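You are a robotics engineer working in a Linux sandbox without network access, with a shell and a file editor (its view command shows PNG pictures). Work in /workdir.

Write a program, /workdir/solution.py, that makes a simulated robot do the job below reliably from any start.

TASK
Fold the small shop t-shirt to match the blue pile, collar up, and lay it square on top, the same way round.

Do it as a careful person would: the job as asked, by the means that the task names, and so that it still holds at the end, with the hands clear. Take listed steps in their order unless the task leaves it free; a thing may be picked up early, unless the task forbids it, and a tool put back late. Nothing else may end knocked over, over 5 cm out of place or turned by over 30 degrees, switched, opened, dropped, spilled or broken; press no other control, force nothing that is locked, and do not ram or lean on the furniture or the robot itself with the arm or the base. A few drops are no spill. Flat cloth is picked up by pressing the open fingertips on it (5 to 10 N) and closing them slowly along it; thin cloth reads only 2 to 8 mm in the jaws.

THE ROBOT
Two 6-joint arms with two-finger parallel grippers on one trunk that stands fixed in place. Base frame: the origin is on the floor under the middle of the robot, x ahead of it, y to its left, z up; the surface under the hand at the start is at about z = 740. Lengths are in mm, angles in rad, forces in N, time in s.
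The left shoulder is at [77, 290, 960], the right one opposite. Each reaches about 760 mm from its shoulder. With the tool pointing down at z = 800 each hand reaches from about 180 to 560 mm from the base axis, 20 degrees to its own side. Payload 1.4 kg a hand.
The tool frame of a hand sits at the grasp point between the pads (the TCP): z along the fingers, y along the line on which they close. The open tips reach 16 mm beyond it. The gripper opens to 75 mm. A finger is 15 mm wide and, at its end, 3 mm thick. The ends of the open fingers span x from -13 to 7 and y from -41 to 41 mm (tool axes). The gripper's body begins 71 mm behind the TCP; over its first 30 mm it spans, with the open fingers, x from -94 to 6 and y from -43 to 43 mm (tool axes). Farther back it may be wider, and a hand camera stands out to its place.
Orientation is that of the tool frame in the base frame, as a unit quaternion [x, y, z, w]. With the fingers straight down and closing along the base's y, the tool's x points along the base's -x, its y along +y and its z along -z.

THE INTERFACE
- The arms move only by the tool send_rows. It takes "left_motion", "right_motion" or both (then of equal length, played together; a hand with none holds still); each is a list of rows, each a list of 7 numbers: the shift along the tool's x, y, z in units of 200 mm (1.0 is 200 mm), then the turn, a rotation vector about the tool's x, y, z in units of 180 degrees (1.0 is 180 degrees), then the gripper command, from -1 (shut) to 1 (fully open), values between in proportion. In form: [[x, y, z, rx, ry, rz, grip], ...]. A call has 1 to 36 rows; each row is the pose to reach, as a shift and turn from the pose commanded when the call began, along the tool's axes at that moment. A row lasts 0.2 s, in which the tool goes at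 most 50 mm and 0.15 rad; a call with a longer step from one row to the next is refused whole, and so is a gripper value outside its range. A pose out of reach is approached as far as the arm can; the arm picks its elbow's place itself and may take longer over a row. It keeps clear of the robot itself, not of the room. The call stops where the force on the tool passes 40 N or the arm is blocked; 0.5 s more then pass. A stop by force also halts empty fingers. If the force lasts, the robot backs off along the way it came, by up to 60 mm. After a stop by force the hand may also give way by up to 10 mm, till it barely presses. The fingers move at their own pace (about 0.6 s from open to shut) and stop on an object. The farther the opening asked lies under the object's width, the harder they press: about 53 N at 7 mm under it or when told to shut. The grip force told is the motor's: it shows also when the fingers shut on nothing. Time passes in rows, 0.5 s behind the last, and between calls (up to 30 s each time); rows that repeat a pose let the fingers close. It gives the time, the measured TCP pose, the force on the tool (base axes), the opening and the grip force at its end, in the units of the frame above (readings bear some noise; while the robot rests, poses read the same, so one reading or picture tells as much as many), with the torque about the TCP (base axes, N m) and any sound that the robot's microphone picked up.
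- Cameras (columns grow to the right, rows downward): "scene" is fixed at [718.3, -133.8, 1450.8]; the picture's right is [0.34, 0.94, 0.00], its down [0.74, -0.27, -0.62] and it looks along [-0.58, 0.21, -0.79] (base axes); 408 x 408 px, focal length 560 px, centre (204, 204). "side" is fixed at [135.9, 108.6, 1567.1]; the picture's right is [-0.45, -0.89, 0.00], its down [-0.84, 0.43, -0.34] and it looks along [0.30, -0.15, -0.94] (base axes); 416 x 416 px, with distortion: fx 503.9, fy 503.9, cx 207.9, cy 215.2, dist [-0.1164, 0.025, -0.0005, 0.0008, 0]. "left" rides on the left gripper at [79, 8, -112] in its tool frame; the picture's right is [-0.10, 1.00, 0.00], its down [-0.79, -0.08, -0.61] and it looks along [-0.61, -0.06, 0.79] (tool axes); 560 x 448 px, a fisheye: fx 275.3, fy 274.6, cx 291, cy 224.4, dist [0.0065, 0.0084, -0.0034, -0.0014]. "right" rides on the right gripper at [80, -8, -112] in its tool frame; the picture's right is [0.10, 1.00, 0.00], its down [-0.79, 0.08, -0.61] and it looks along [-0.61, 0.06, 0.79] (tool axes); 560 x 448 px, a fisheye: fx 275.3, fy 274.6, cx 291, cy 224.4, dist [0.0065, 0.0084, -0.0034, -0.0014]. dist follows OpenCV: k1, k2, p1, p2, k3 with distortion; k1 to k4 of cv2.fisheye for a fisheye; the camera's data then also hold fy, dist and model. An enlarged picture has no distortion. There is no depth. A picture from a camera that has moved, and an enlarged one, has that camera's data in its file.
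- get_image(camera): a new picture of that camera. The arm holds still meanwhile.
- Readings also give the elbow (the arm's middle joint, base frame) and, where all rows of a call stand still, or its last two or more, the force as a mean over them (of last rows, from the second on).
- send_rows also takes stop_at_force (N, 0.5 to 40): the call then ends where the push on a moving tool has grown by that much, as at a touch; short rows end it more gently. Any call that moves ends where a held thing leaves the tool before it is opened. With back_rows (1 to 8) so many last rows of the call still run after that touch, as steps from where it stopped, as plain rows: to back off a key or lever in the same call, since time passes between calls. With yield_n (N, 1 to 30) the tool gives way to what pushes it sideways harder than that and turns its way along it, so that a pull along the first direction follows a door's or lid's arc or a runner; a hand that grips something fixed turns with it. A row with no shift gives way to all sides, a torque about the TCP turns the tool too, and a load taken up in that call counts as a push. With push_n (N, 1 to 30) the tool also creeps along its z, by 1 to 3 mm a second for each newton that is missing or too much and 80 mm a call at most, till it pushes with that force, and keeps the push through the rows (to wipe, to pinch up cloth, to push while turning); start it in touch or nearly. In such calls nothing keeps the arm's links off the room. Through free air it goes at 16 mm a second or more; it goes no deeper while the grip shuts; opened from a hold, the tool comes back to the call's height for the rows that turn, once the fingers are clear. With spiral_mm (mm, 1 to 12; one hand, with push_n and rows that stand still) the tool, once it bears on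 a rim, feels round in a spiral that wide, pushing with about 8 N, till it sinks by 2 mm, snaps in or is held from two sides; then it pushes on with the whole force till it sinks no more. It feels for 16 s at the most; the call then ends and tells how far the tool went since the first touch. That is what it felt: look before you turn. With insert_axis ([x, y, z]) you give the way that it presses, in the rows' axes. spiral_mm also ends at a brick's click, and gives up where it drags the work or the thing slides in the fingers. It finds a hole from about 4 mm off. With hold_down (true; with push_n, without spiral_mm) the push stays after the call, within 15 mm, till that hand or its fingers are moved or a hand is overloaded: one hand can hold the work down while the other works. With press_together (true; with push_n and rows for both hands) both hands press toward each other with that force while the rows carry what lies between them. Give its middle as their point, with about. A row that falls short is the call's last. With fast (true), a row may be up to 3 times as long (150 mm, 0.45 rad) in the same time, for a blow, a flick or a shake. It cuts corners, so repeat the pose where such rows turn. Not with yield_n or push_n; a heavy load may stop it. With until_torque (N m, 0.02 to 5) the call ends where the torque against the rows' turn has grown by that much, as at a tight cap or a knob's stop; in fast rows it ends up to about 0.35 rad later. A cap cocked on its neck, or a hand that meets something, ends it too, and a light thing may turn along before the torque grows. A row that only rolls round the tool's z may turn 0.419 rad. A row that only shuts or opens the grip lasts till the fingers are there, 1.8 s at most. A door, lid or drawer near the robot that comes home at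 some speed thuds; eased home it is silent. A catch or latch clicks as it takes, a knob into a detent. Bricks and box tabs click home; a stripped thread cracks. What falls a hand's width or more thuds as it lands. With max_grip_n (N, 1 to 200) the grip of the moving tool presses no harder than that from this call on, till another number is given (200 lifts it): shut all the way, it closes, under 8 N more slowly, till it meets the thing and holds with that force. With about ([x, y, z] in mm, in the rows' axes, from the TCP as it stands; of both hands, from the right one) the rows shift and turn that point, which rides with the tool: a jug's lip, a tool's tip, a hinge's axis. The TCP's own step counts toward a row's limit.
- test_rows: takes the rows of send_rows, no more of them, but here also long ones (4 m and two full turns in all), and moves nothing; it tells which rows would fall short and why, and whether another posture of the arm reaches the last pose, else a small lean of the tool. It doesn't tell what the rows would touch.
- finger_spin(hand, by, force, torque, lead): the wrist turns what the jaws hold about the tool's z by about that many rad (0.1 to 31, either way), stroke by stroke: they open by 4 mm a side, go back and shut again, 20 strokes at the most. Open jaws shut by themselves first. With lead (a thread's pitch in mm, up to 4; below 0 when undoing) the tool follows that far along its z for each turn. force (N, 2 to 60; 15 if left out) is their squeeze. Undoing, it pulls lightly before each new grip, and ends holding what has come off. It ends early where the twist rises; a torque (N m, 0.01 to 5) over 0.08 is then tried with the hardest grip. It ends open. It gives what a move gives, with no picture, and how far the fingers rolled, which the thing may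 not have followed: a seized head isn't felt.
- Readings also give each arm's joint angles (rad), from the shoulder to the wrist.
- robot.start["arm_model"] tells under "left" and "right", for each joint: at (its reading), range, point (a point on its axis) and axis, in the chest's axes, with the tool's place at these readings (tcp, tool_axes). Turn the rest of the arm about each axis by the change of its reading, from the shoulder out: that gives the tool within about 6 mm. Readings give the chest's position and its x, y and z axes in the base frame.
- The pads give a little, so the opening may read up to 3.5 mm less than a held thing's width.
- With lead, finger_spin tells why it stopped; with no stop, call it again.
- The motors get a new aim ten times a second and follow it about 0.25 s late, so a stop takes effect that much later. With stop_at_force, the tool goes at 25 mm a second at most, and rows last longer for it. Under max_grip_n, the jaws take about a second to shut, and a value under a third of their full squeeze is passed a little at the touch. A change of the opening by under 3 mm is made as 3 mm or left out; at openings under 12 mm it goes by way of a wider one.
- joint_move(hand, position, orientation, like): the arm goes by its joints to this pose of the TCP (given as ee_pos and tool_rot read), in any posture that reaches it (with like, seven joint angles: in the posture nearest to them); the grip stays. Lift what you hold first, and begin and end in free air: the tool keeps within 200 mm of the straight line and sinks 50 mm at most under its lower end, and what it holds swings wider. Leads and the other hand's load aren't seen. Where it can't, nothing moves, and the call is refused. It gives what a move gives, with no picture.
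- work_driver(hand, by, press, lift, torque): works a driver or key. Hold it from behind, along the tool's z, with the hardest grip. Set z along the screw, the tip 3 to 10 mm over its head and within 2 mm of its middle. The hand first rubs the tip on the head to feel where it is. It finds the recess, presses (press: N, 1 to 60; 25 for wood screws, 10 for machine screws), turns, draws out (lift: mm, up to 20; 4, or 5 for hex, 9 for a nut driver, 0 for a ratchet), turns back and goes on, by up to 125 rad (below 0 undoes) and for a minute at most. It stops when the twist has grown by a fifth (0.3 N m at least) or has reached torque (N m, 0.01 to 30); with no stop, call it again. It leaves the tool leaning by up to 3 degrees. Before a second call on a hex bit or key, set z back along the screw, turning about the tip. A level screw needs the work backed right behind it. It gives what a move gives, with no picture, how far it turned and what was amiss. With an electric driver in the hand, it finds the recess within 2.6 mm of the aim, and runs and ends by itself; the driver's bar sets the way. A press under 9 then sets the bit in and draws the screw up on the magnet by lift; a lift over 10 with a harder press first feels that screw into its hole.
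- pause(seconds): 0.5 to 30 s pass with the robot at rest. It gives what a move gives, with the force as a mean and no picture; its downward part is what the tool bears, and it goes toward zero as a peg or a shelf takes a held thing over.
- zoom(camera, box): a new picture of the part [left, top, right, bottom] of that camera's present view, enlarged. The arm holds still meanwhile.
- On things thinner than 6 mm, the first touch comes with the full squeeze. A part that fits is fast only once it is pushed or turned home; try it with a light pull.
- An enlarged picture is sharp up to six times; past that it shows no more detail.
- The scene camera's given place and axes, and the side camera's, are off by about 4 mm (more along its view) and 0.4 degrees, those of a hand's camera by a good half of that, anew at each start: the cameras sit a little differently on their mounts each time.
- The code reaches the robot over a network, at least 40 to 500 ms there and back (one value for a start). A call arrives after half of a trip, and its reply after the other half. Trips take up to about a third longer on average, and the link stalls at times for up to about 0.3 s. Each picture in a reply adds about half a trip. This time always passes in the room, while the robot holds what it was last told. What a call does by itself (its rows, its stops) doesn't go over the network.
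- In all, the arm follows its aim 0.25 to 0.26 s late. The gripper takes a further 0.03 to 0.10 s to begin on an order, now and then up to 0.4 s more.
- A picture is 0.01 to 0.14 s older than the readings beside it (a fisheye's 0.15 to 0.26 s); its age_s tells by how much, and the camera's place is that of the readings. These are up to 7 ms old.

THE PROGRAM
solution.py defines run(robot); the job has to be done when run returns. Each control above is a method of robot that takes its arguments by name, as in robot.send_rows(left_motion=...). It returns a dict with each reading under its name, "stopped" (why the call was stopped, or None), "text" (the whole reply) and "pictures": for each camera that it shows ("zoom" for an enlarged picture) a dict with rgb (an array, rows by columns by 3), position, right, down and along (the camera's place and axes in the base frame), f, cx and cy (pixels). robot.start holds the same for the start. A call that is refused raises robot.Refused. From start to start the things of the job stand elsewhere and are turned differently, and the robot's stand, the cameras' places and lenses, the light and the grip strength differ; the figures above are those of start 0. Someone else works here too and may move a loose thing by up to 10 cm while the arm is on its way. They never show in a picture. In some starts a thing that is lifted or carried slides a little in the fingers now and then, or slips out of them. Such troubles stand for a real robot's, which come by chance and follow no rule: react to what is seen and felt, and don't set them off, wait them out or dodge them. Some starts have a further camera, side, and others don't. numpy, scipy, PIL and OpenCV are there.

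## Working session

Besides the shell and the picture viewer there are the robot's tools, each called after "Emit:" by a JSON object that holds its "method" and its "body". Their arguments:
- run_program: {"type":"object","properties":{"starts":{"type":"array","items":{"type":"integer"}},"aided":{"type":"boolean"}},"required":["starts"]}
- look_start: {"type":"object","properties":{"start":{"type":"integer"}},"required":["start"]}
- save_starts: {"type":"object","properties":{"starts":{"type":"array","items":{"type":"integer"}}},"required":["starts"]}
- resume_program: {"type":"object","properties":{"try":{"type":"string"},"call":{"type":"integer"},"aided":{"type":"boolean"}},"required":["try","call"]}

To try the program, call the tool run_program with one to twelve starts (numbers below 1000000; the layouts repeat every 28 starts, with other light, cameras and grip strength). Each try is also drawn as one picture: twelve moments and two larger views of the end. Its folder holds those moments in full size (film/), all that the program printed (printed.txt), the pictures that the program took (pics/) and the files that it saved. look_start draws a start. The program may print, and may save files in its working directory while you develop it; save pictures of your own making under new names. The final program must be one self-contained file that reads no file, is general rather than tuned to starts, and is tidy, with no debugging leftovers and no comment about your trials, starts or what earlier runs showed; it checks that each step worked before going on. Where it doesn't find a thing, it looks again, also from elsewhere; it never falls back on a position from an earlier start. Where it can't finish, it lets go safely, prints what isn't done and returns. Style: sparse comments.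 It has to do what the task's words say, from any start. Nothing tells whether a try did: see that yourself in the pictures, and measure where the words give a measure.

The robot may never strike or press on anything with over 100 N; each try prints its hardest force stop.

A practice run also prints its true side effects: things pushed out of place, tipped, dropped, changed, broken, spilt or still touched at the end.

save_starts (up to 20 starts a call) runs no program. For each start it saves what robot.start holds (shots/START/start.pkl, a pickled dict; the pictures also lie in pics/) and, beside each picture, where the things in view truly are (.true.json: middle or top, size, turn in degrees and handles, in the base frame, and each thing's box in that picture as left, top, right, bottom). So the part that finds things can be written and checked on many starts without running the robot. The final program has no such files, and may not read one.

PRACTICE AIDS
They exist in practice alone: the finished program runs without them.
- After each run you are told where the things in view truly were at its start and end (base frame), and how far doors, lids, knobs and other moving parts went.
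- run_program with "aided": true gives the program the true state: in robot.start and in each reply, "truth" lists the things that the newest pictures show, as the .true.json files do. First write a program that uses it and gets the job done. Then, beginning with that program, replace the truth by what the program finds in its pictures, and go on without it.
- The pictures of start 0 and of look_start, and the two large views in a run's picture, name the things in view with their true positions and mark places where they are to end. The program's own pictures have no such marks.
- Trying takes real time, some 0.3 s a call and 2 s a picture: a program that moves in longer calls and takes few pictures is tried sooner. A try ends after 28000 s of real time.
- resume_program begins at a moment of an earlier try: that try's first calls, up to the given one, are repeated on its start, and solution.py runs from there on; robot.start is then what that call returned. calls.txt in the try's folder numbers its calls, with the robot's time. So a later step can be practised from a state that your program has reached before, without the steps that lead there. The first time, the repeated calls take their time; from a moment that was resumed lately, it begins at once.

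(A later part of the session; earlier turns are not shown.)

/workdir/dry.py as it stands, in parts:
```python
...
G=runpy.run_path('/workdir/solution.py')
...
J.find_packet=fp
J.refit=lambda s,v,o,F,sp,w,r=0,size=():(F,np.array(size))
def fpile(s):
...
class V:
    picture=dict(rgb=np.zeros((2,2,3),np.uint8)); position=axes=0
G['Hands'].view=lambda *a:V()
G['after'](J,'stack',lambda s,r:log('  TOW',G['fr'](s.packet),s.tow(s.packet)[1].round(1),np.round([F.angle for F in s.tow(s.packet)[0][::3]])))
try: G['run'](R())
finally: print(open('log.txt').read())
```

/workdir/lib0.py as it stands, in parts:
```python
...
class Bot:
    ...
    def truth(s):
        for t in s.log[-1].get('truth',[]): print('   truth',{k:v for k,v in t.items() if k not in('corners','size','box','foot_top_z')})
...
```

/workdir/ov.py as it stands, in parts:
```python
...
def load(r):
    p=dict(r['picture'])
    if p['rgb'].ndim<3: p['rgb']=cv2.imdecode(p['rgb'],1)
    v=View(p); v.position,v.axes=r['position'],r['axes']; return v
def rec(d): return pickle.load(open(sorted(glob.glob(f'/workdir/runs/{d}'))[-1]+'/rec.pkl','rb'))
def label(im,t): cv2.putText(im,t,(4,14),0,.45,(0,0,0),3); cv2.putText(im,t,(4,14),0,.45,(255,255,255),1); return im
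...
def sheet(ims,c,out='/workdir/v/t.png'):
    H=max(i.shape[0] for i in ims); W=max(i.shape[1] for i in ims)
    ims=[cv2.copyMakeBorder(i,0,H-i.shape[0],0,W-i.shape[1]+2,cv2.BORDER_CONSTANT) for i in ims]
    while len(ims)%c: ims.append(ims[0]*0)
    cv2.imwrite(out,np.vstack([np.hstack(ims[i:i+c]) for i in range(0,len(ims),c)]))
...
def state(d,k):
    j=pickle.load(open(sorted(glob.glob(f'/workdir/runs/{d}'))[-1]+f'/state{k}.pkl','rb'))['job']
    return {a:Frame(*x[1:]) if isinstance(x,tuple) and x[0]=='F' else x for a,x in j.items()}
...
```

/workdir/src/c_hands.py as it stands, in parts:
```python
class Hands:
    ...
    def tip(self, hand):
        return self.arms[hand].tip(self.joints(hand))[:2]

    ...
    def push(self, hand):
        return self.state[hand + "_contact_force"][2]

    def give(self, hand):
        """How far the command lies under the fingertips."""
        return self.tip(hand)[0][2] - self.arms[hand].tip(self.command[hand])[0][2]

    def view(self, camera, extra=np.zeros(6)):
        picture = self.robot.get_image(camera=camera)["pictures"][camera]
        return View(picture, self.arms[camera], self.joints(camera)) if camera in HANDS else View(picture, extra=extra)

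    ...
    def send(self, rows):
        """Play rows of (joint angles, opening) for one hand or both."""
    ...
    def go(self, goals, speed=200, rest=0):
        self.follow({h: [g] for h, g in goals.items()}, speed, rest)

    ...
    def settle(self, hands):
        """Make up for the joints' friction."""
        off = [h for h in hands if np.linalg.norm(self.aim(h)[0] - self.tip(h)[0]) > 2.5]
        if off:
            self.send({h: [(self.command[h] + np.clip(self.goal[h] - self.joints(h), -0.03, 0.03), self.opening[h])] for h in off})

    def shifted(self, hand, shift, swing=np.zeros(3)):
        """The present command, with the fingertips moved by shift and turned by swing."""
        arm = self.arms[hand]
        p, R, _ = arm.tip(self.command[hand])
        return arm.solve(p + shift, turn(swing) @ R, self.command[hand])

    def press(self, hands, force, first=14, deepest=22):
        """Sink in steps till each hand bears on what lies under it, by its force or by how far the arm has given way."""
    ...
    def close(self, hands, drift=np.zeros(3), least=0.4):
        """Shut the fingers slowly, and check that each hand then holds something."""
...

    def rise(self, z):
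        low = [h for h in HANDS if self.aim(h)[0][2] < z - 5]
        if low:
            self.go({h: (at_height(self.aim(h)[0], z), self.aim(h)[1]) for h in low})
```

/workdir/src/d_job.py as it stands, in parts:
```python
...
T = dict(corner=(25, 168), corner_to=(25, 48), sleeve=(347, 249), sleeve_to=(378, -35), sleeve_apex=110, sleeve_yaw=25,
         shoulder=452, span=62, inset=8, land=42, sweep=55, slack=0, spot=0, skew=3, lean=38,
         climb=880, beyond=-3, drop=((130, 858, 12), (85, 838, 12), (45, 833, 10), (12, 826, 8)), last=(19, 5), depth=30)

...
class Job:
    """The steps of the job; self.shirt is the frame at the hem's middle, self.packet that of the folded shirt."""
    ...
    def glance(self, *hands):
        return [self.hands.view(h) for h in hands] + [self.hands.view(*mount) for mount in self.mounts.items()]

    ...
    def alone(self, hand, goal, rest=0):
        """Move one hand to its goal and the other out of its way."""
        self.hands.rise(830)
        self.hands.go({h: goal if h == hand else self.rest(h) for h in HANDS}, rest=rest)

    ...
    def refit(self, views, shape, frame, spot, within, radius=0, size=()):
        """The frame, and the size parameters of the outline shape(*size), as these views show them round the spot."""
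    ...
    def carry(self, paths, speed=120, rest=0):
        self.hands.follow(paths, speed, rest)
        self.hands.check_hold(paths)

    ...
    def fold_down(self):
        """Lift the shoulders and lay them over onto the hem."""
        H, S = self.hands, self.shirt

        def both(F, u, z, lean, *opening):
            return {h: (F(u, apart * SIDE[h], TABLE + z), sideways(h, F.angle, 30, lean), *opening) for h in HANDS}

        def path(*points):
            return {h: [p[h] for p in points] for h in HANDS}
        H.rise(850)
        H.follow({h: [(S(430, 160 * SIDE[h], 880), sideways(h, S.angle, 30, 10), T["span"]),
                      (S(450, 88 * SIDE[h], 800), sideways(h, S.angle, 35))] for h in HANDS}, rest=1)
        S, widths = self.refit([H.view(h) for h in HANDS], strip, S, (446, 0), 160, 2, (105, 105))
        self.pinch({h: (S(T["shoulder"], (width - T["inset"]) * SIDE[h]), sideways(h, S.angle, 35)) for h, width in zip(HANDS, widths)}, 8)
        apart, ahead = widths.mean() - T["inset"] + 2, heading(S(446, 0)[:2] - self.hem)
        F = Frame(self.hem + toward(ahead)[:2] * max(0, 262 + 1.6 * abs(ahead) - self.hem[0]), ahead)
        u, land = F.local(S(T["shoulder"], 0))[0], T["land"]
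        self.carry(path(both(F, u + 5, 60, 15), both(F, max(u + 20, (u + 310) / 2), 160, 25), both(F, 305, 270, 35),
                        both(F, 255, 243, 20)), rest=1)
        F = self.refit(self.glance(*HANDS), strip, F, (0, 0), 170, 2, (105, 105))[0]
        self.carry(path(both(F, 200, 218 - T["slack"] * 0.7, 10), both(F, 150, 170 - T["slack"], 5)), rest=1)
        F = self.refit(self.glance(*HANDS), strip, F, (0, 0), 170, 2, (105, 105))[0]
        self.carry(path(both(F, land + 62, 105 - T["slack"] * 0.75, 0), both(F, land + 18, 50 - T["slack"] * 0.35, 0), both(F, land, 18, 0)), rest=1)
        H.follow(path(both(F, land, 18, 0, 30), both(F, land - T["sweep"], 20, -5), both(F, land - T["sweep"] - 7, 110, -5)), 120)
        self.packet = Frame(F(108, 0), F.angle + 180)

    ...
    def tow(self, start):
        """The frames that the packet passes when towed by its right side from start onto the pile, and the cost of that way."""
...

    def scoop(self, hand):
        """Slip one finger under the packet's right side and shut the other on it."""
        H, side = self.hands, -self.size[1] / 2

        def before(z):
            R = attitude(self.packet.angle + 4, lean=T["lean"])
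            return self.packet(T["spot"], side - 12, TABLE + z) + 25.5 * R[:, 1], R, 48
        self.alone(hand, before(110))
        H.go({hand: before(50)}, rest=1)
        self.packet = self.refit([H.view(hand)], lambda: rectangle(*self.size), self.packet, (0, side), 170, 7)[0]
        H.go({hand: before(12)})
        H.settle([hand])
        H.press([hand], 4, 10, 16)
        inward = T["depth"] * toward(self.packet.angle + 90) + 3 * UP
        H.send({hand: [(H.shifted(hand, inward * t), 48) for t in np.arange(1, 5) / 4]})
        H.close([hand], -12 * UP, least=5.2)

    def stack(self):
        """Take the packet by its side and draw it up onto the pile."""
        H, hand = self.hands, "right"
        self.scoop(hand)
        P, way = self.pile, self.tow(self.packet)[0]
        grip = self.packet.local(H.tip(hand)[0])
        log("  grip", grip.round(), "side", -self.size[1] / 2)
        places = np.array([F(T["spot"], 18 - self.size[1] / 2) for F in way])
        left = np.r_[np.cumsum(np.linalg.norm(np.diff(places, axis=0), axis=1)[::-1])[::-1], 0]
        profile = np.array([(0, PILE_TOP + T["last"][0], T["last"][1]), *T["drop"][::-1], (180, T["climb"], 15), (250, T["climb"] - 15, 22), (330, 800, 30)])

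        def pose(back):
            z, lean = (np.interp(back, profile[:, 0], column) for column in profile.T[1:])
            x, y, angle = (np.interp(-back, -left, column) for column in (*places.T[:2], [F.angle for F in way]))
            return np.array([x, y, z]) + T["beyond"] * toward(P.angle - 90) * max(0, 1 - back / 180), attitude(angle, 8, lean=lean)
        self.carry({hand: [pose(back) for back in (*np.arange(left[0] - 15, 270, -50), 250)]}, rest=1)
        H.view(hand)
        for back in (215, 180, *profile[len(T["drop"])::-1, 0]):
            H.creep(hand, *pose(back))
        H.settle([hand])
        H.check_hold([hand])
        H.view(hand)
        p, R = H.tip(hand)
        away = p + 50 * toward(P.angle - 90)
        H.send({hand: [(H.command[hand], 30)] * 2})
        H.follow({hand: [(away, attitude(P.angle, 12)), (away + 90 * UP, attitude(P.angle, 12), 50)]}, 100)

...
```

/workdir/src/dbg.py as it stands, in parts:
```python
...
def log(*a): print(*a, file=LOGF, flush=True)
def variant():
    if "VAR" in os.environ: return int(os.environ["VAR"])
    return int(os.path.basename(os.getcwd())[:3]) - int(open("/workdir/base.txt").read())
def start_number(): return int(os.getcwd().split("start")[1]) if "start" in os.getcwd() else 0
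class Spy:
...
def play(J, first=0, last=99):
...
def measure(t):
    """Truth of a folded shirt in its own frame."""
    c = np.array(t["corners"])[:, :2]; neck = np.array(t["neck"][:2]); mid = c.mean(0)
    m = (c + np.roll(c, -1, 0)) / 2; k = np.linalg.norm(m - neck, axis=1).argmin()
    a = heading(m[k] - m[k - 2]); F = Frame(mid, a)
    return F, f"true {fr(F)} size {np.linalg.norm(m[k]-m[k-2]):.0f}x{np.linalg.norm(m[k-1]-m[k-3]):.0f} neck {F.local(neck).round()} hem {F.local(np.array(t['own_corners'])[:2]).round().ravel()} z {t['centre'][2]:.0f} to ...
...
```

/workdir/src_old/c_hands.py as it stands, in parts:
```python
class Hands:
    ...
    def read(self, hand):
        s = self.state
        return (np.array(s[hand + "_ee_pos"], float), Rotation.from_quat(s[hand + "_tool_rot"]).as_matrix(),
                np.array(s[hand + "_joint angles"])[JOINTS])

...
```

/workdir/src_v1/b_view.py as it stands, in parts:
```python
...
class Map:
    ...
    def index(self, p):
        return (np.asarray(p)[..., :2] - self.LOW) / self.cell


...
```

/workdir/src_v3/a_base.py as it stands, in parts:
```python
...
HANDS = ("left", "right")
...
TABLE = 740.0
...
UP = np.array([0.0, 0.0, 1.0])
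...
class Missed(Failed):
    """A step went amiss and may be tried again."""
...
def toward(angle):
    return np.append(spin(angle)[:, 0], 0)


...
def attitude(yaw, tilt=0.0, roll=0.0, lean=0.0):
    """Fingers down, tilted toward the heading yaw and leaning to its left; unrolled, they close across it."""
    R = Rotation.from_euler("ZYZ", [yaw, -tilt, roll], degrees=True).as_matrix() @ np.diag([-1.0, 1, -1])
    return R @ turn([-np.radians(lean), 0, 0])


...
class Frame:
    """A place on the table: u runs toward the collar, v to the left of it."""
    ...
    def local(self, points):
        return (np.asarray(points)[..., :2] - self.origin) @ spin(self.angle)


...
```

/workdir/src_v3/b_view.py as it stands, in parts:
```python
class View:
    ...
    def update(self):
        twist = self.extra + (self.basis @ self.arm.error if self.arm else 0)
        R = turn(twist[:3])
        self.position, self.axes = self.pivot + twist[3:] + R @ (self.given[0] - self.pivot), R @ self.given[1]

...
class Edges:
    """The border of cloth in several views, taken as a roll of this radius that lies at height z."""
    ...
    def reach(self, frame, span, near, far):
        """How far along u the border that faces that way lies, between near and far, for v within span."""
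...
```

View /workdir/v/t.png

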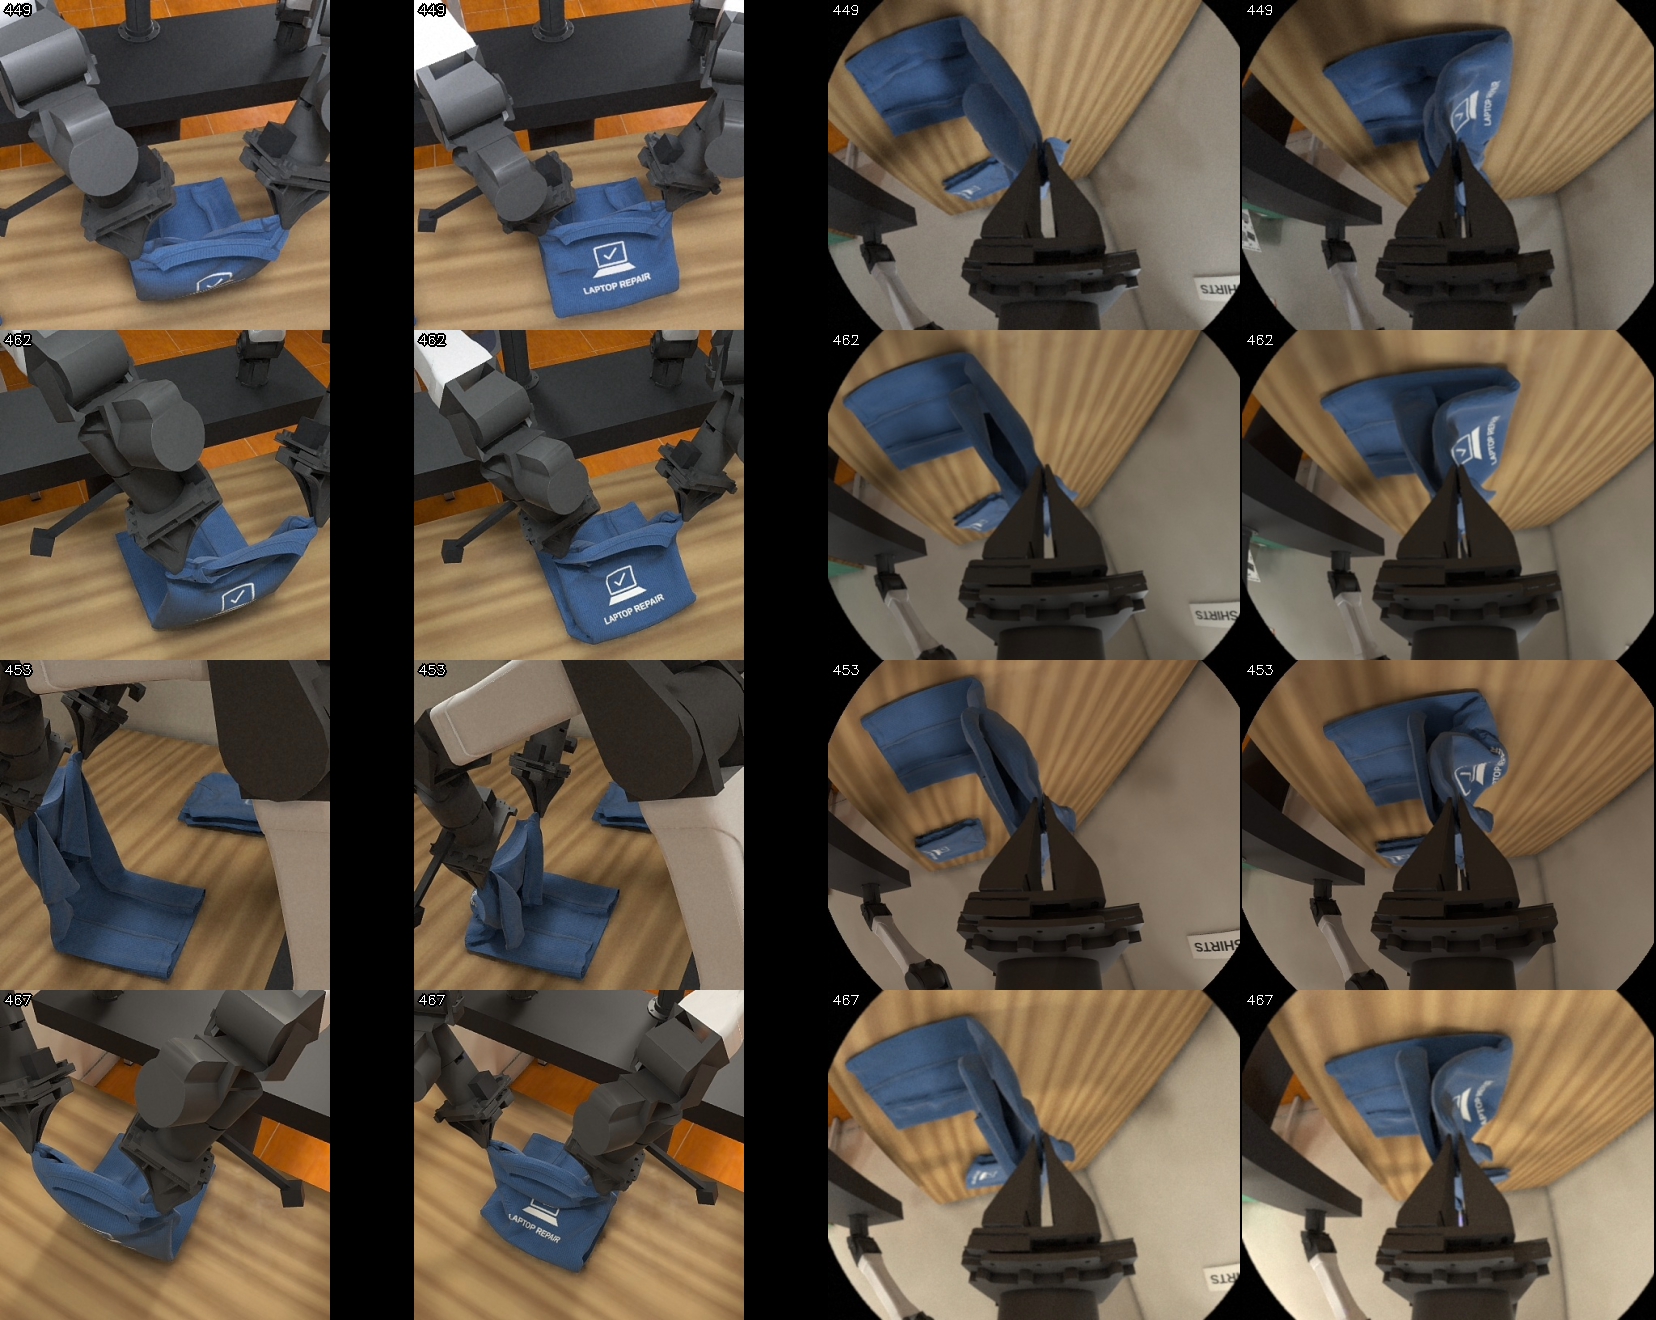

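```bash
cd /workdir; python3 - <<'E'
s=open('src/d_job.py').read()
def rep(a,b):
    global s
    assert s.count(a)==1,(a,s.count(a))
    s=s.replace(a,b)
a=s.index('        self.carry(path(both(F, u + 5, 60, 15)'); b=s.index('        self.carry(path(both(F, land + 62')
s=s[:a]+'''        F0, apart0 = F, apart
        for i, (spread, up, over) in enumerate(T["ways"]):
            apart = apart0 + spread
            first = [both(F, u + 5, 60, 15), both(F, max(u + 20, (u + 310) / 2), 150, 25)] if i == 0 else [both(F, 200, 215, 10), both(F, 255, 235, 20)]
            self.carry(path(*first, *[both(F0, *p) for p in up]), rest=1)
            F = self.refit(self.glance(*HANDS), strip, F, (0, 0), 170, 2, (105, 105))[0]
            self.carry(path(*[both(F, *p) for p in over]), rest=1)
            F = self.refit(self.glance(*HANDS), strip, F, (0, 0), 170, 2, (105, 105))[0]
'''+s[b:]
rep('slack=0, spot=0, skew=3, lean=38,','slack=20, spot=108, skew=2, lean=33,')
a=s.index('    def scoop'); b=s.index('        left = np.r_[np.cumsum')
s=s[:a]+'''    def scoop(self, hand):
        """Slip one finger under the packet's right side and shut the other on it; where it is then held, in its frame."""
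        H = self.hands

        def before(z):
            R = attitude(self.packet.angle + 4, lean=T["lean"])
            return self.packet(T["spot"] - self.size[0] / 2, -self.size[1] / 2 - 10, TABLE + z) + 25.5 * R[:, 1], R, 48

        def far_side():
            return Edges(self.glance("left"), radius=7).reach(Frame(K.origin, K.angle + 90), (-80, 80), 60, 170)
        self.alone(hand, before(110))
        H.go({hand: before(50)}, rest=1)
        K, self.size = self.packet, self.size = self.refit([H.view(hand)], rectangle, self.packet, (-30, -100), 170, 7, self.size)
        lay = far_side()
        log("  before", measure(H.robot.truth["shirt"])[1], H.robot.truth["shirt"]["centre"])
        H.go({hand: before(12)})
        H.settle([hand])
        H.press([hand], 3, 10, 14)
        H.skim(hand, toward(K.angle + 90), T["depth"])
        H.close([hand], -9 * UP, least=5.2)
        pushed = far_side()
        log("  after", measure(H.robot.truth["shirt"])[1], H.robot.truth["shirt"]["centre"])
        log("  grip", K.local(H.tip(hand)[0]).round(), "size", self.size, "far side", lay, pushed)
        return K.local(H.tip(hand)[0]) - [0, 0 if None in (lay, pushed) else pushed - lay]

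    def stack(self):
        """Take the packet by its side and draw it up onto the pile."""
        H, hand = self.hands, "right"
        grip = self.scoop(hand)
        P, way = self.pile, self.tow(self.packet)[0]
        places = np.array([F(*grip) for F in way])
'''+s[b:]
rep('K, self.size = self.packet, self.size = self.refit([H.view(hand)], rectangle, self.packet, (-30, -100), 170, 7, self.size)','self.packet, self.size = self.refit([H.view(hand)], rectangle, self.packet, (-30, -100), 170, 7, self.size)\n        K = self.packet')
rep('beyond=-3','beyond=-3')
rep('depth=30','depth=22')
open('src/d_job.py','w').write(s)
s=open('src/c_hands.py').read()
rep('''    def rise(self, z):''','''    def skim(self, hand, direction, length):
        """Advance a fingertip that rests on the table, easing off where it digs in."""
        start = self.tip(hand)[0]
        for _ in range(10):
            left = length - (self.tip(hand)[0] - start) @ direction
            if left < 2.5:
                return
            lift = np.clip(min(self.push(hand) - 3, self.give(hand) - 2), -2, 7)
            step = direction * min(left, 7) * (self.push(hand) < 14) + UP * lift
            self.send({hand: [(self.shifted(hand, step * t), self.opening[hand]) for t in (0.5, 1)]})
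            log("  skim", ((self.tip(hand)[0] - start) @ direction).round(), (self.tip(hand)[0] - start)[2].round(1), "give", self.give(hand).round(), np.round(self.state[hand + "_contact_force"]))
        raise Missed("the finger does not slide under the cloth")

    def rise(self, z):''')
open('src/c_hands.py','w').write(s)
E
cat > src/f1.py <<'E'

def run(robot):
    k = [0, 1, 2, 3, 5, 7, 8, 14, 15, 18, 19, 22].index(start_number() % 28) if start_number() else variant()
    low = ((322, 228, 35), (318, 203, 30)), ((255, 208, 20), (200, 198, 10), (150, 150, 5))
    high = ((305, 270, 35), (255, 243, 20)), ((200, 203, 10), (150, 150, 5))
    T.update(ways=[(0, *low), (0, *high), (16, *high), (16, *low)])
    T.update([dict(), dict(drop=((130, 874, 12), (85, 862, 10), (45, 840, 8), (20, 822, 5)))][k % 2])
    log("late", k % 2)
    play(Job(Spy(robot)))
E
python3 - <<'E'
d=open('/workdir/dry.py').read()
d=d.replace("G['Hands'].view=lambda *a:V()","G['Hands'].view=lambda *a:V()\nG['Edges'].__init__=lambda *a,**k:None; G['Edges'].reach=lambda *a:100\nG['Spy'].note=lambda s,o:s.truth.update(shirt=dict(corners=[[0,0,0],[1,0,0],[1,1,0],[0,1,0]],neck=[0,0,0],own_corners=[[0,0,0]]*4,centre=[0,0,0],top_z=0),pile1=dict(centre=[0,0],yaw=0))")
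d=d.replace("np.array(size))","np.array(size,float))")
open('/workdir/dry.py','w').write(d)
E
python3 build.py f1; sh dryall.sh 2>&1 | cut -c1-200; tail -25 /tmp/dry0.txt | cut -c1-120
```

```text
22 7   >> 69 ['BEAM left', 'BEAM left']
== 10 lay it on the pile
  before true (0,0)@-90.0 size 1x1 neck [ 0. -0.] hem [ 0. -0.  0. -0.] z 0 top 0 [0, 0, 0]
  settle #115 t=230/4 r tip=[350.   9. 765.] err=[ 0.  0. -0.] cmd=[-0. -0.  0.] rerr=[ 0. -0. -0.] F=[0 0 0] w=48.0
  press  #118 t=233/4 r tip=[350.   9. 757.] err=[ 0.  0. -9.] cmd=[-0. -0. -9.] rerr=[ 0. -0. -0.] F=[0. 0. 7.] w=48.0
  skim 7.0 0.0 give 5.0 [0. 0. 4.]
  skim 14.0 0.0 give 4.0 [0. 0. 3.]
  skim 21.0 0.0 give 4.0 [0. 0. 3.]
  close  #122 t=239/4 r tip=[359.  27. 744.] err=[ 10.  19. -22.] cmd=[-0. -0.  0.] rerr=[ 0. -0. -0.] F=[0. 0. 0.] w=6.
  after true (0,0)@-90.0 size 1x1 neck [ 0. -0.] hem [ 0. -0.  0. -0.] z 0 top 0 [0, 0, 0]
  grip [ -8. -73.] size [230. 212.] far side 100 100
  carry #123 t=243/4 r tip=[ 245. -217.  864.] err=[ 0.  0. -1.] cmd=[-0. -0.  1.] rerr=[ 0. -0. -0.] F=[0 0 0] w=6.5
  creep [-0. -0.  0.] 
  creep [-0. -0.  0.] 
  creep [ 0. -0. -0.] 
  creep [ 0.  0. -0.] 
  creep [0. 0. 0.] 
  creep [0. 0. 0.] 
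  creep [ 0. -0. -0.] 
  settle #130 t=253/4 r tip=[ 343. -428.  800.] err=[ 0. -0. -0.] cmd=[-0. -0.  1.] rerr=[ 0.  0. -0.] F=[0 0 0] w=6.5
  TOW (400,89)@333.0 7.4 [-27. -30. -30. -28. -24. -17.  -6.   8.  25.]
-- 10 call 132 t=256/4 pics 0 shirt (50,-35)@8.7 packet (400,89)@333.0 pile (320,-361)@23.0
== 11 check it
-- 11 call 135 t=268/4 pics 0 shirt (50,-35)@8.7 packet (400,89)@333.0 pile (320,-361)@23.0
   FINAL pile (0,0)@90.0 off [ 0. -0.] turn -180 u 0..1 v -1..0 true (0,0)@-90.0 size 1x1 neck [ 0. -0.] hem [ 0. -0.  0
```

Emit:
{"method": "run_program", "body": {"starts": [476,477,478,479,481,483,484,490,491,494,495,498], "aided": true}}

```text
start 476: the program ran to its end; ended at 426 s after 283 calls; force stops 0; side effects: none; picture: runs/042_start476/film.png
truly, at the start (base frame, mm): small shop t-shirt middle [484.0, 31.0, 742.0], its own corners (two of the hem, then the upper outer ends) [[255.0, -188.0, 742.0], [200.0, 172.0, 743.0], [568.0, 322.0, 743.0], [651.0, -221.0, 743.0]], the middle of its top edge [705.0, 65.0, 742.0], 100% lying open; folded blue t-shirt middle [320.0, -361.0, 771.0], turned -67.0 degrees; folded blue t-shirt middle [327.0, -352.0, 750.0], turned -69.0 degrees
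truly, at the end (base frame, mm): small shop t-shirt middle [304.0, -367.0, 796.0], its own corners (two of the hem, then the upper outer ends) [[376.0, -293.0, 786.0], [362.0, -356.0, 783.0], [357.0, -465.0, 780.0], [332.0, -352.0, 795.0]], the middle of its top edge [399.0, -331.0, 783.0], 27% lying open; folded blue t-shirt middle [320.0, -362.0, 771.0], turned -67.0 degrees; folded blue t-shirt middle [327.0, -352.0, 750.0], turned -69.0 degrees; red pack middle [413.0, 820.0, 751.0], turned 0.0 degrees

start 477: the program ran to its end; ended at 368 s after 251 calls; force stops 0; side effects: none; picture: runs/042_start477/film.png
truly, at the start (base frame, mm): small shop t-shirt middle [505.0, -23.0, 742.0], its own corners (two of the hem, then the upper outer ends) [[236.0, -192.0, 742.0], [255.0, 172.0, 743.0], [646.0, 244.0, 743.0], [617.0, -304.0, 743.0]], the middle of its top edge [729.0, -35.0, 742.0], 100% lying open; folded blue t-shirt middle [424.0, -450.0, 771.0], turned -70.0 degrees; folded blue t-shirt middle [433.0, -438.0, 750.0], turned -73.0 degrees
truly, at the end (base frame, mm): small shop t-shirt middle [405.0, -451.0, 796.0], its own corners (two of the hem, then the upper outer ends) [[476.0, -369.0, 793.0], [498.0, -462.0, 787.0], [421.0, -484.0, 787.0], [400.0, -391.0, 797.0]], the middle of its top edge [520.0, -427.0, 785.0], 29% lying open; folded blue t-shirt middle [427.0, -457.0, 771.0], turned -68.0 degrees; folded blue t-shirt middle [433.0, -438.0, 750.0], turned -73.0 degrees; red pack middle [463.0, 770.0, 751.0], turned 0.0 degrees

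start 478: the program ran to its end; ended at 326 s after 251 calls; force stops 0; side effects: none; picture: runs/042_start478/film.png
truly, at the start (base frame, mm): small shop t-shirt middle [491.0, 87.0, 742.0], its own corners (two of the hem, then the upper outer ends) [[321.0, -181.0, 742.0], [182.0, 156.0, 743.0], [503.0, 389.0, 743.0], [714.0, -118.0, 743.0]], the middle of its top edge [698.0, 172.0, 742.0], 100% lying open; folded blue t-shirt middle [336.0, -332.0, 771.0], turned -64.0 degrees; folded blue t-shirt middle [343.0, -324.0, 750.0], turned -67.0 degrees
truly, at the end (base frame, mm): small shop t-shirt middle [327.0, -344.0, 797.0], its own corners (two of the hem, then the upper outer ends) [[395.0, -268.0, 795.0], [408.0, -339.0, 791.0], [370.0, -375.0, 803.0], [307.0, -331.0, 798.0]], the middle of its top edge [435.0, -315.0, 783.0], 28% lying open; folded blue t-shirt middle [336.0, -332.0, 771.0], turned -64.0 degrees; folded blue t-shirt middle [343.0, -324.0, 750.0], turned -67.0 degrees

start 479: the program ran to its end; ended at 353 s after 268 calls; force stops 0; side effects: none; picture: runs/042_start479/film.png
truly, at the start (base frame, mm): small shop t-shirt middle [555.0, 155.0, 742.0], its own corners (two of the hem, then the upper outer ends) [[289.0, -19.0, 742.0], [301.0, 346.0, 743.0], [691.0, 425.0, 743.0], [673.0, -124.0, 743.0]], the middle of its top edge [779.0, 148.0, 742.0], 100% lying open; folded blue t-shirt middle [462.0, -398.0, 771.0], turned -114.0 degrees; folded blue t-shirt middle [472.0, -394.0, 750.0], turned -117.0 degrees
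truly, at the end (base frame, mm): small shop t-shirt middle [461.0, -381.0, 791.0], its own corners (two of the hem, then the upper outer ends) [[587.0, -348.0, 792.0], [533.0, -442.0, 791.0], [416.0, -503.0, 766.0], [515.0, -268.0, 744.0]], the middle of its top edge [539.0, -455.0, 786.0], 30% lying open; folded blue t-shirt middle [462.0, -398.0, 771.0], turned -114.0 degrees; folded blue t-shirt middle [472.0, -394.0, 750.0], turned -117.0 degrees

start 481: the program ran to its end; ended at 349 s after 248 calls; force stops 0; side effects: none; picture: runs/042_start481/film.png
truly, at the start (base frame, mm): small shop t-shirt middle [461.0, 80.0, 742.0], its own corners (two of the hem, then the upper outer ends) [[216.0, -122.0, 742.0], [188.0, 241.0, 743.0], [566.0, 363.0, 743.0], [609.0, -184.0, 743.0]], the middle of its top edge [684.0, 98.0, 742.0], 100% lying open; folded blue t-shirt middle [371.0, -360.0, 771.0], turned -81.0 degrees; folded blue t-shirt middle [382.0, -348.0, 750.0], turned -84.0 degrees
truly, at the end (base frame, mm): small shop t-shirt middle [360.0, -360.0, 795.0], its own corners (two of the hem, then the upper outer ends) [[463.0, -316.0, 788.0], [449.0, -394.0, 783.0], [398.0, -467.0, 782.0], [338.0, -360.0, 794.0]], the middle of its top edge [471.0, -348.0, 783.0], 27% lying open; folded blue t-shirt middle [371.0, -362.0, 771.0], turned -81.0 degrees; folded blue t-shirt middle [382.0, -348.0, 750.0], turned -84.0 degrees

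start 483: the program ran to its end; ended at 383 s after 274 calls; force stops 0; side effects: none; picture: runs/042_start483/film.png
truly, at the start (base frame, mm): small shop t-shirt middle [520.0, 143.0, 742.0], its own corners (two of the hem, then the upper outer ends) [[287.0, -73.0, 742.0], [238.0, 289.0, 743.0], [608.0, 432.0, 743.0], [683.0, -111.0, 743.0]], the middle of its top edge [742.0, 174.0, 742.0], 100% lying open
truly, at the end (base frame, mm): small shop t-shirt middle [530.0, -381.0, 792.0], its own corners (two of the hem, then the upper outer ends) [[619.0, -328.0, 792.0], [626.0, -425.0, 792.0], [556.0, -434.0, 790.0], [541.0, -316.0, 793.0]], the middle of its top edge [648.0, -352.0, 783.0], 29% lying open; folded blue t-shirt middle [553.0, -400.0, 771.0], turned -82.0 degrees; folded blue t-shirt middle [565.0, -389.0, 750.0], turned -85.0 degrees

start 484: the program ran to its end; ended at 364 s after 248 calls; force stops 0; side effects: none; picture: runs/042_start484/film.png
truly, at the start (base frame, mm): small shop t-shirt middle [479.0, -76.0, 742.0], its own corners (two of the hem, then the upper outer ends) [[306.0, -341.0, 742.0], [171.0, -3.0, 743.0], [495.0, 226.0, 743.0], [699.0, -283.0, 743.0]], the middle of its top edge [687.0, 8.0, 742.0], 100% lying open
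truly, at the end (base frame, mm): small shop t-shirt middle [441.0, -537.0, 796.0], its own corners (two of the hem, then the upper outer ends) [[536.0, -493.0, 795.0], [517.0, -547.0, 795.0], [472.0, -578.0, 800.0], [477.0, -477.0, 790.0]], the middle of its top edge [556.0, -563.0, 783.0], 29% lying open; folded blue t-shirt middle [442.0, -538.0, 771.0], turned -87.0 degrees; folded blue t-shirt middle [451.0, -528.0, 750.0], turned -90.0 degrees; red pack middle [413.0, 720.0, 751.0], turned 0.0 degrees; laptop charger middle [298.0, 815.0, 753.0], turned -90.0 degrees; blue mouse middle [383.0, 815.0, 754.0], turned -90.0 degrees

start 490: the program ran to its end; ended at 344 s after 250 calls; force stops 0; side effects: none; picture: runs/042_start490/film.png
truly, at the start (base frame, mm): small shop t-shirt middle [496.0, 23.0, 742.0], its own corners (two of the hem, then the upper outer ends) [[224.0, -140.0, 742.0], [250.0, 224.0, 743.0], [643.0, 288.0, 743.0], [602.0, -260.0, 743.0]], the middle of its top edge [719.0, 7.0, 742.0], 100% lying open; folded blue t-shirt middle [423.0, -468.0, 771.0], turned -61.0 degrees; folded blue t-shirt middle [430.0, -459.0, 750.0], turned -64.0 degrees
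truly, at the end (base frame, mm): small shop t-shirt middle [396.0, -461.0, 795.0], its own corners (two of the hem, then the upper outer ends) [[457.0, -366.0, 793.0], [475.0, -451.0, 783.0], [473.0, -556.0, 790.0], [390.0, -445.0, 796.0]], the middle of its top edge [474.0, -401.0, 785.0], 26% lying open; folded blue t-shirt middle [424.0, -469.0, 771.0], turned -61.0 degrees; folded blue t-shirt middle [430.0, -459.0, 750.0], turned -64.0 degrees; red pack middle [463.0, 770.0, 751.0], turned 0.0 degrees

start 491: the program ran to its end; ended at 418 s after 280 calls; force stops 0; side effects: none; picture: runs/042_start491/film.png
truly, at the start (base frame, mm): small shop t-shirt middle [480.0, 123.0, 742.0], its own corners (two of the hem, then the upper outer ends) [[205.0, -36.0, 742.0], [237.0, 328.0, 743.0], [630.0, 386.0, 743.0], [582.0, -161.0, 743.0]], the middle of its top edge [703.0, 104.0, 742.0], 100% lying open; folded blue t-shirt middle [416.0, -401.0, 771.0], turned -114.0 degrees; folded blue t-shirt middle [426.0, -396.0, 750.0], turned -116.0 degrees
truly, at the end (base frame, mm): small shop t-shirt middle [416.0, -400.0, 795.0], its own corners (two of the hem, then the upper outer ends) [[528.0, -411.0, 790.0], [493.0, -463.0, 789.0], [397.0, -461.0, 794.0], [475.0, -293.0, 780.0]], the middle of its top edge [508.0, -475.0, 783.0], 29% lying open; folded blue t-shirt middle [416.0, -401.0, 771.0], turned -114.0 degrees; folded blue t-shirt middle [426.0, -396.0, 750.0], turned -116.0 degrees

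start 494: the program ran to its end; ended at 405 s after 296 calls; force stops 0; side effects: none; picture: runs/042_start494/film.png
truly, at the start (base frame, mm): small shop t-shirt middle [459.0, 113.0, 742.0], its own corners (two of the hem, then the upper outer ends) [[189.0, -53.0, 742.0], [211.0, 311.0, 743.0], [602.0, 380.0, 743.0], [569.0, -168.0, 743.0]], the middle of its top edge [683.0, 100.0, 742.0], 100% lying open; folded blue t-shirt middle [316.0, -448.0, 771.0], turned -77.0 degrees; folded blue t-shirt middle [326.0, -435.0, 750.0], turned -80.0 degrees
truly, at the end (base frame, mm): small shop t-shirt middle [291.0, -212.0, 757.0], its own corners (two of the hem, then the upper outer ends) [[391.0, -230.0, 750.0], [340.0, -288.0, 758.0], [272.0, -298.0, 779.0], [285.0, -224.0, 745.0]], the middle of its top edge [379.0, -276.0, 742.0], 25% lying open; folded blue t-shirt middle [316.0, -448.0, 771.0], turned -77.0 degrees; folded blue t-shirt middle [326.0, -435.0, 750.0], turned -80.0 degrees
failed lay it on the pile Missed('a pose was out of reach')

start 495: the program ran to its end; ended at 408 s after 273 calls; force stops 0; side effects: none; picture: runs/042_start495/film.png
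truly, at the start (base frame, mm): small shop t-shirt middle [547.0, 82.0, 742.0], its own corners (two of the hem, then the upper outer ends) [[301.0, -119.0, 742.0], [275.0, 245.0, 743.0], [653.0, 365.0, 743.0], [694.0, -183.0, 743.0]], the middle of its top edge [770.0, 98.0, 742.0], 100% lying open
truly, at the end (base frame, mm): small shop t-shirt middle [530.0, -428.0, 794.0], its own corners (two of the hem, then the upper outer ends) [[646.0, -417.0, 792.0], [598.0, -497.0, 789.0], [533.0, -441.0, 794.0], [571.0, -329.0, 786.0]], the middle of its top edge [612.0, -510.0, 794.0], 30% lying open; folded blue t-shirt middle [533.0, -437.0, 771.0], turned -108.0 degrees; folded blue t-shirt middle [544.0, -434.0, 750.0], turned -110.0 degrees

start 498: the program ran to its end; ended at 407 s after 244 calls; force stops 0; side effects: none; picture: runs/042_start498/film.png
truly, at the start (base frame, mm): small shop t-shirt middle [483.0, -17.0, 742.0], its own corners (two of the hem, then the upper outer ends) [[321.0, -290.0, 742.0], [172.0, 43.0, 743.0], [487.0, 285.0, 743.0], [711.0, -216.0, 743.0]], the middle of its top edge [688.0, 74.0, 742.0], 100% lying open; folded blue t-shirt middle [314.0, -455.0, 771.0], turned -109.0 degrees; folded blue t-shirt middle [324.0, -453.0, 750.0], turned -112.0 degrees
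truly, at the end (base frame, mm): small shop t-shirt middle [311.0, -449.0, 794.0], its own corners (two of the hem, then the upper outer ends) [[419.0, -433.0, 795.0], [380.0, -519.0, 786.0], [306.0, -538.0, 797.0], [378.0, -353.0, 790.0]], the middle of its top edge [420.0, -487.0, 783.0], 29% lying open; folded blue t-shirt middle [314.0, -455.0, 771.0], turned -109.0 degrees; folded blue t-shirt middle [324.0, -453.0, 750.0], turned -112.0 degrees; red pack middle [413.0, 770.0, 751.0], turned 0.0 degrees
```

```bash
cd /workdir; cat > sum.sh <<'E'
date; for d in runs/$1_*; do echo ${d##*t} $(head -1 $d/log.txt) $(grep -h FINAL $d/log.txt | sed 's/.*off/off/; s/true[^ ]* [^ ]*//; s/hem.*z/z/'); grep -h -E 'MISSED|FAILED|>>' $d/log.txt | cut -c1-120; done
E
sh sum.sh 042; cat > mid.py <<'E'
from ov import *
ims=[]
for d in sorted(glob.glob(f'runs/{sys.argv[1]}_*')):
    R=pickle.load(open(d+'/rec.pkl','rb')); L=[r for r in R if r['tag']=='7' and r['cam']=='left'][2::2]
    for i in range(int(sys.argv[2])):
        im=np.zeros((190,200,3),np.uint8)
        if i<len(L):
            im=load(L[i]).picture['rgb'][20:250,150:392,::-1]; im=cv2.resize(np.uint8(np.clip(im*(115/np.median(im)),0,255)),(200,190),interpolation=cv2.INTER_AREA)
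        ims.append(label(im,d[-3:]+f' V{i+1}'))
sheet(ims,8)
E
python3 mid.py 042 4
```

```text
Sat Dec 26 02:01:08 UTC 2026
476 late 0 off [-21. 7.] turn 1 u -124..90 v -104..122 size 202x215 neck [106. -11.] z 796 top 829
  MISSED stopped in row 5 (left hand): the held thing left the tool; the commanded pose is now the measured one
  MISSED the finger does not slide under the cloth
477 late 1 off [-13. 15.] turn -3 u -126..95 v -95..118 size 205x203 neck [112. -16.] z 796 top 832
478 late 0 off [-12. -5.] turn -6 u -122..100 v -125..108 size 210x213 neck [110. -12.] z 797 top 828
479 late 1 off [-3. 10.] turn -6 u -103..91 v -132..133 size 178x233 neck [100. -20.] z 791 top 823
481 late 0 off [-5. 8.] turn -3 u -117..107 v -104..117 size 210x210 neck [107. -5.] z 795 top 823
483 late 1 off [-19. 24.] turn 1 u -132..99 v -86..139 size 220x207 neck [119. 8.] z 792 top 815
484 late 0 off [-4. 4.] turn -9 u -119..109 v -129..114 size 207x213 neck [120. -17.] z 796 top 827
490 late 1 off [-26. 25.] turn 4 u -134..79 v -80..140 size 203x206 neck [103. 3.] z 795 top 827
491 late 0 off [-3. 3.] turn -5 u -110..110 v -122..111 size 202x210 neck [120. -24.] z 795 top 821
  MISSED stopped in row 5 (right hand): the held thing left the tool; the commanded pose is now the measured one
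494 late 1
  MISSED stopped in row 5 (left hand): the held thing left the tool; the commanded pose is now the measured one
  >> 271 ["right hand out of reach, approached as far as the arm can: row 18 (row 18: the arm would meet the robot's bod
  MISSED a pose was out of reach
  >> 273 ["right hand out of reach, approached as far as the arm can: row 1 (row 1: the arm would meet the robot's body;
  MISSED a pose was out of reach
  >> 283 ["right hand out of reach, approached as far as the arm can: row 20 (row 20: the arm would meet the robot's bod
  MISSED a pose was out of reach
FAILED llow({h: [g] for h, g in goals.items()}, speed, rest)
495 late 0 off [-3. 8.] turn -7 u -101..107 v -125..126 size 194x227 neck [107. -40.] z 794 top 822
498 late 1 off [-2. 5.] turn -1 u -112..107 v -106..114 size 215x217 neck [113. 1.] z 794 top 820
```

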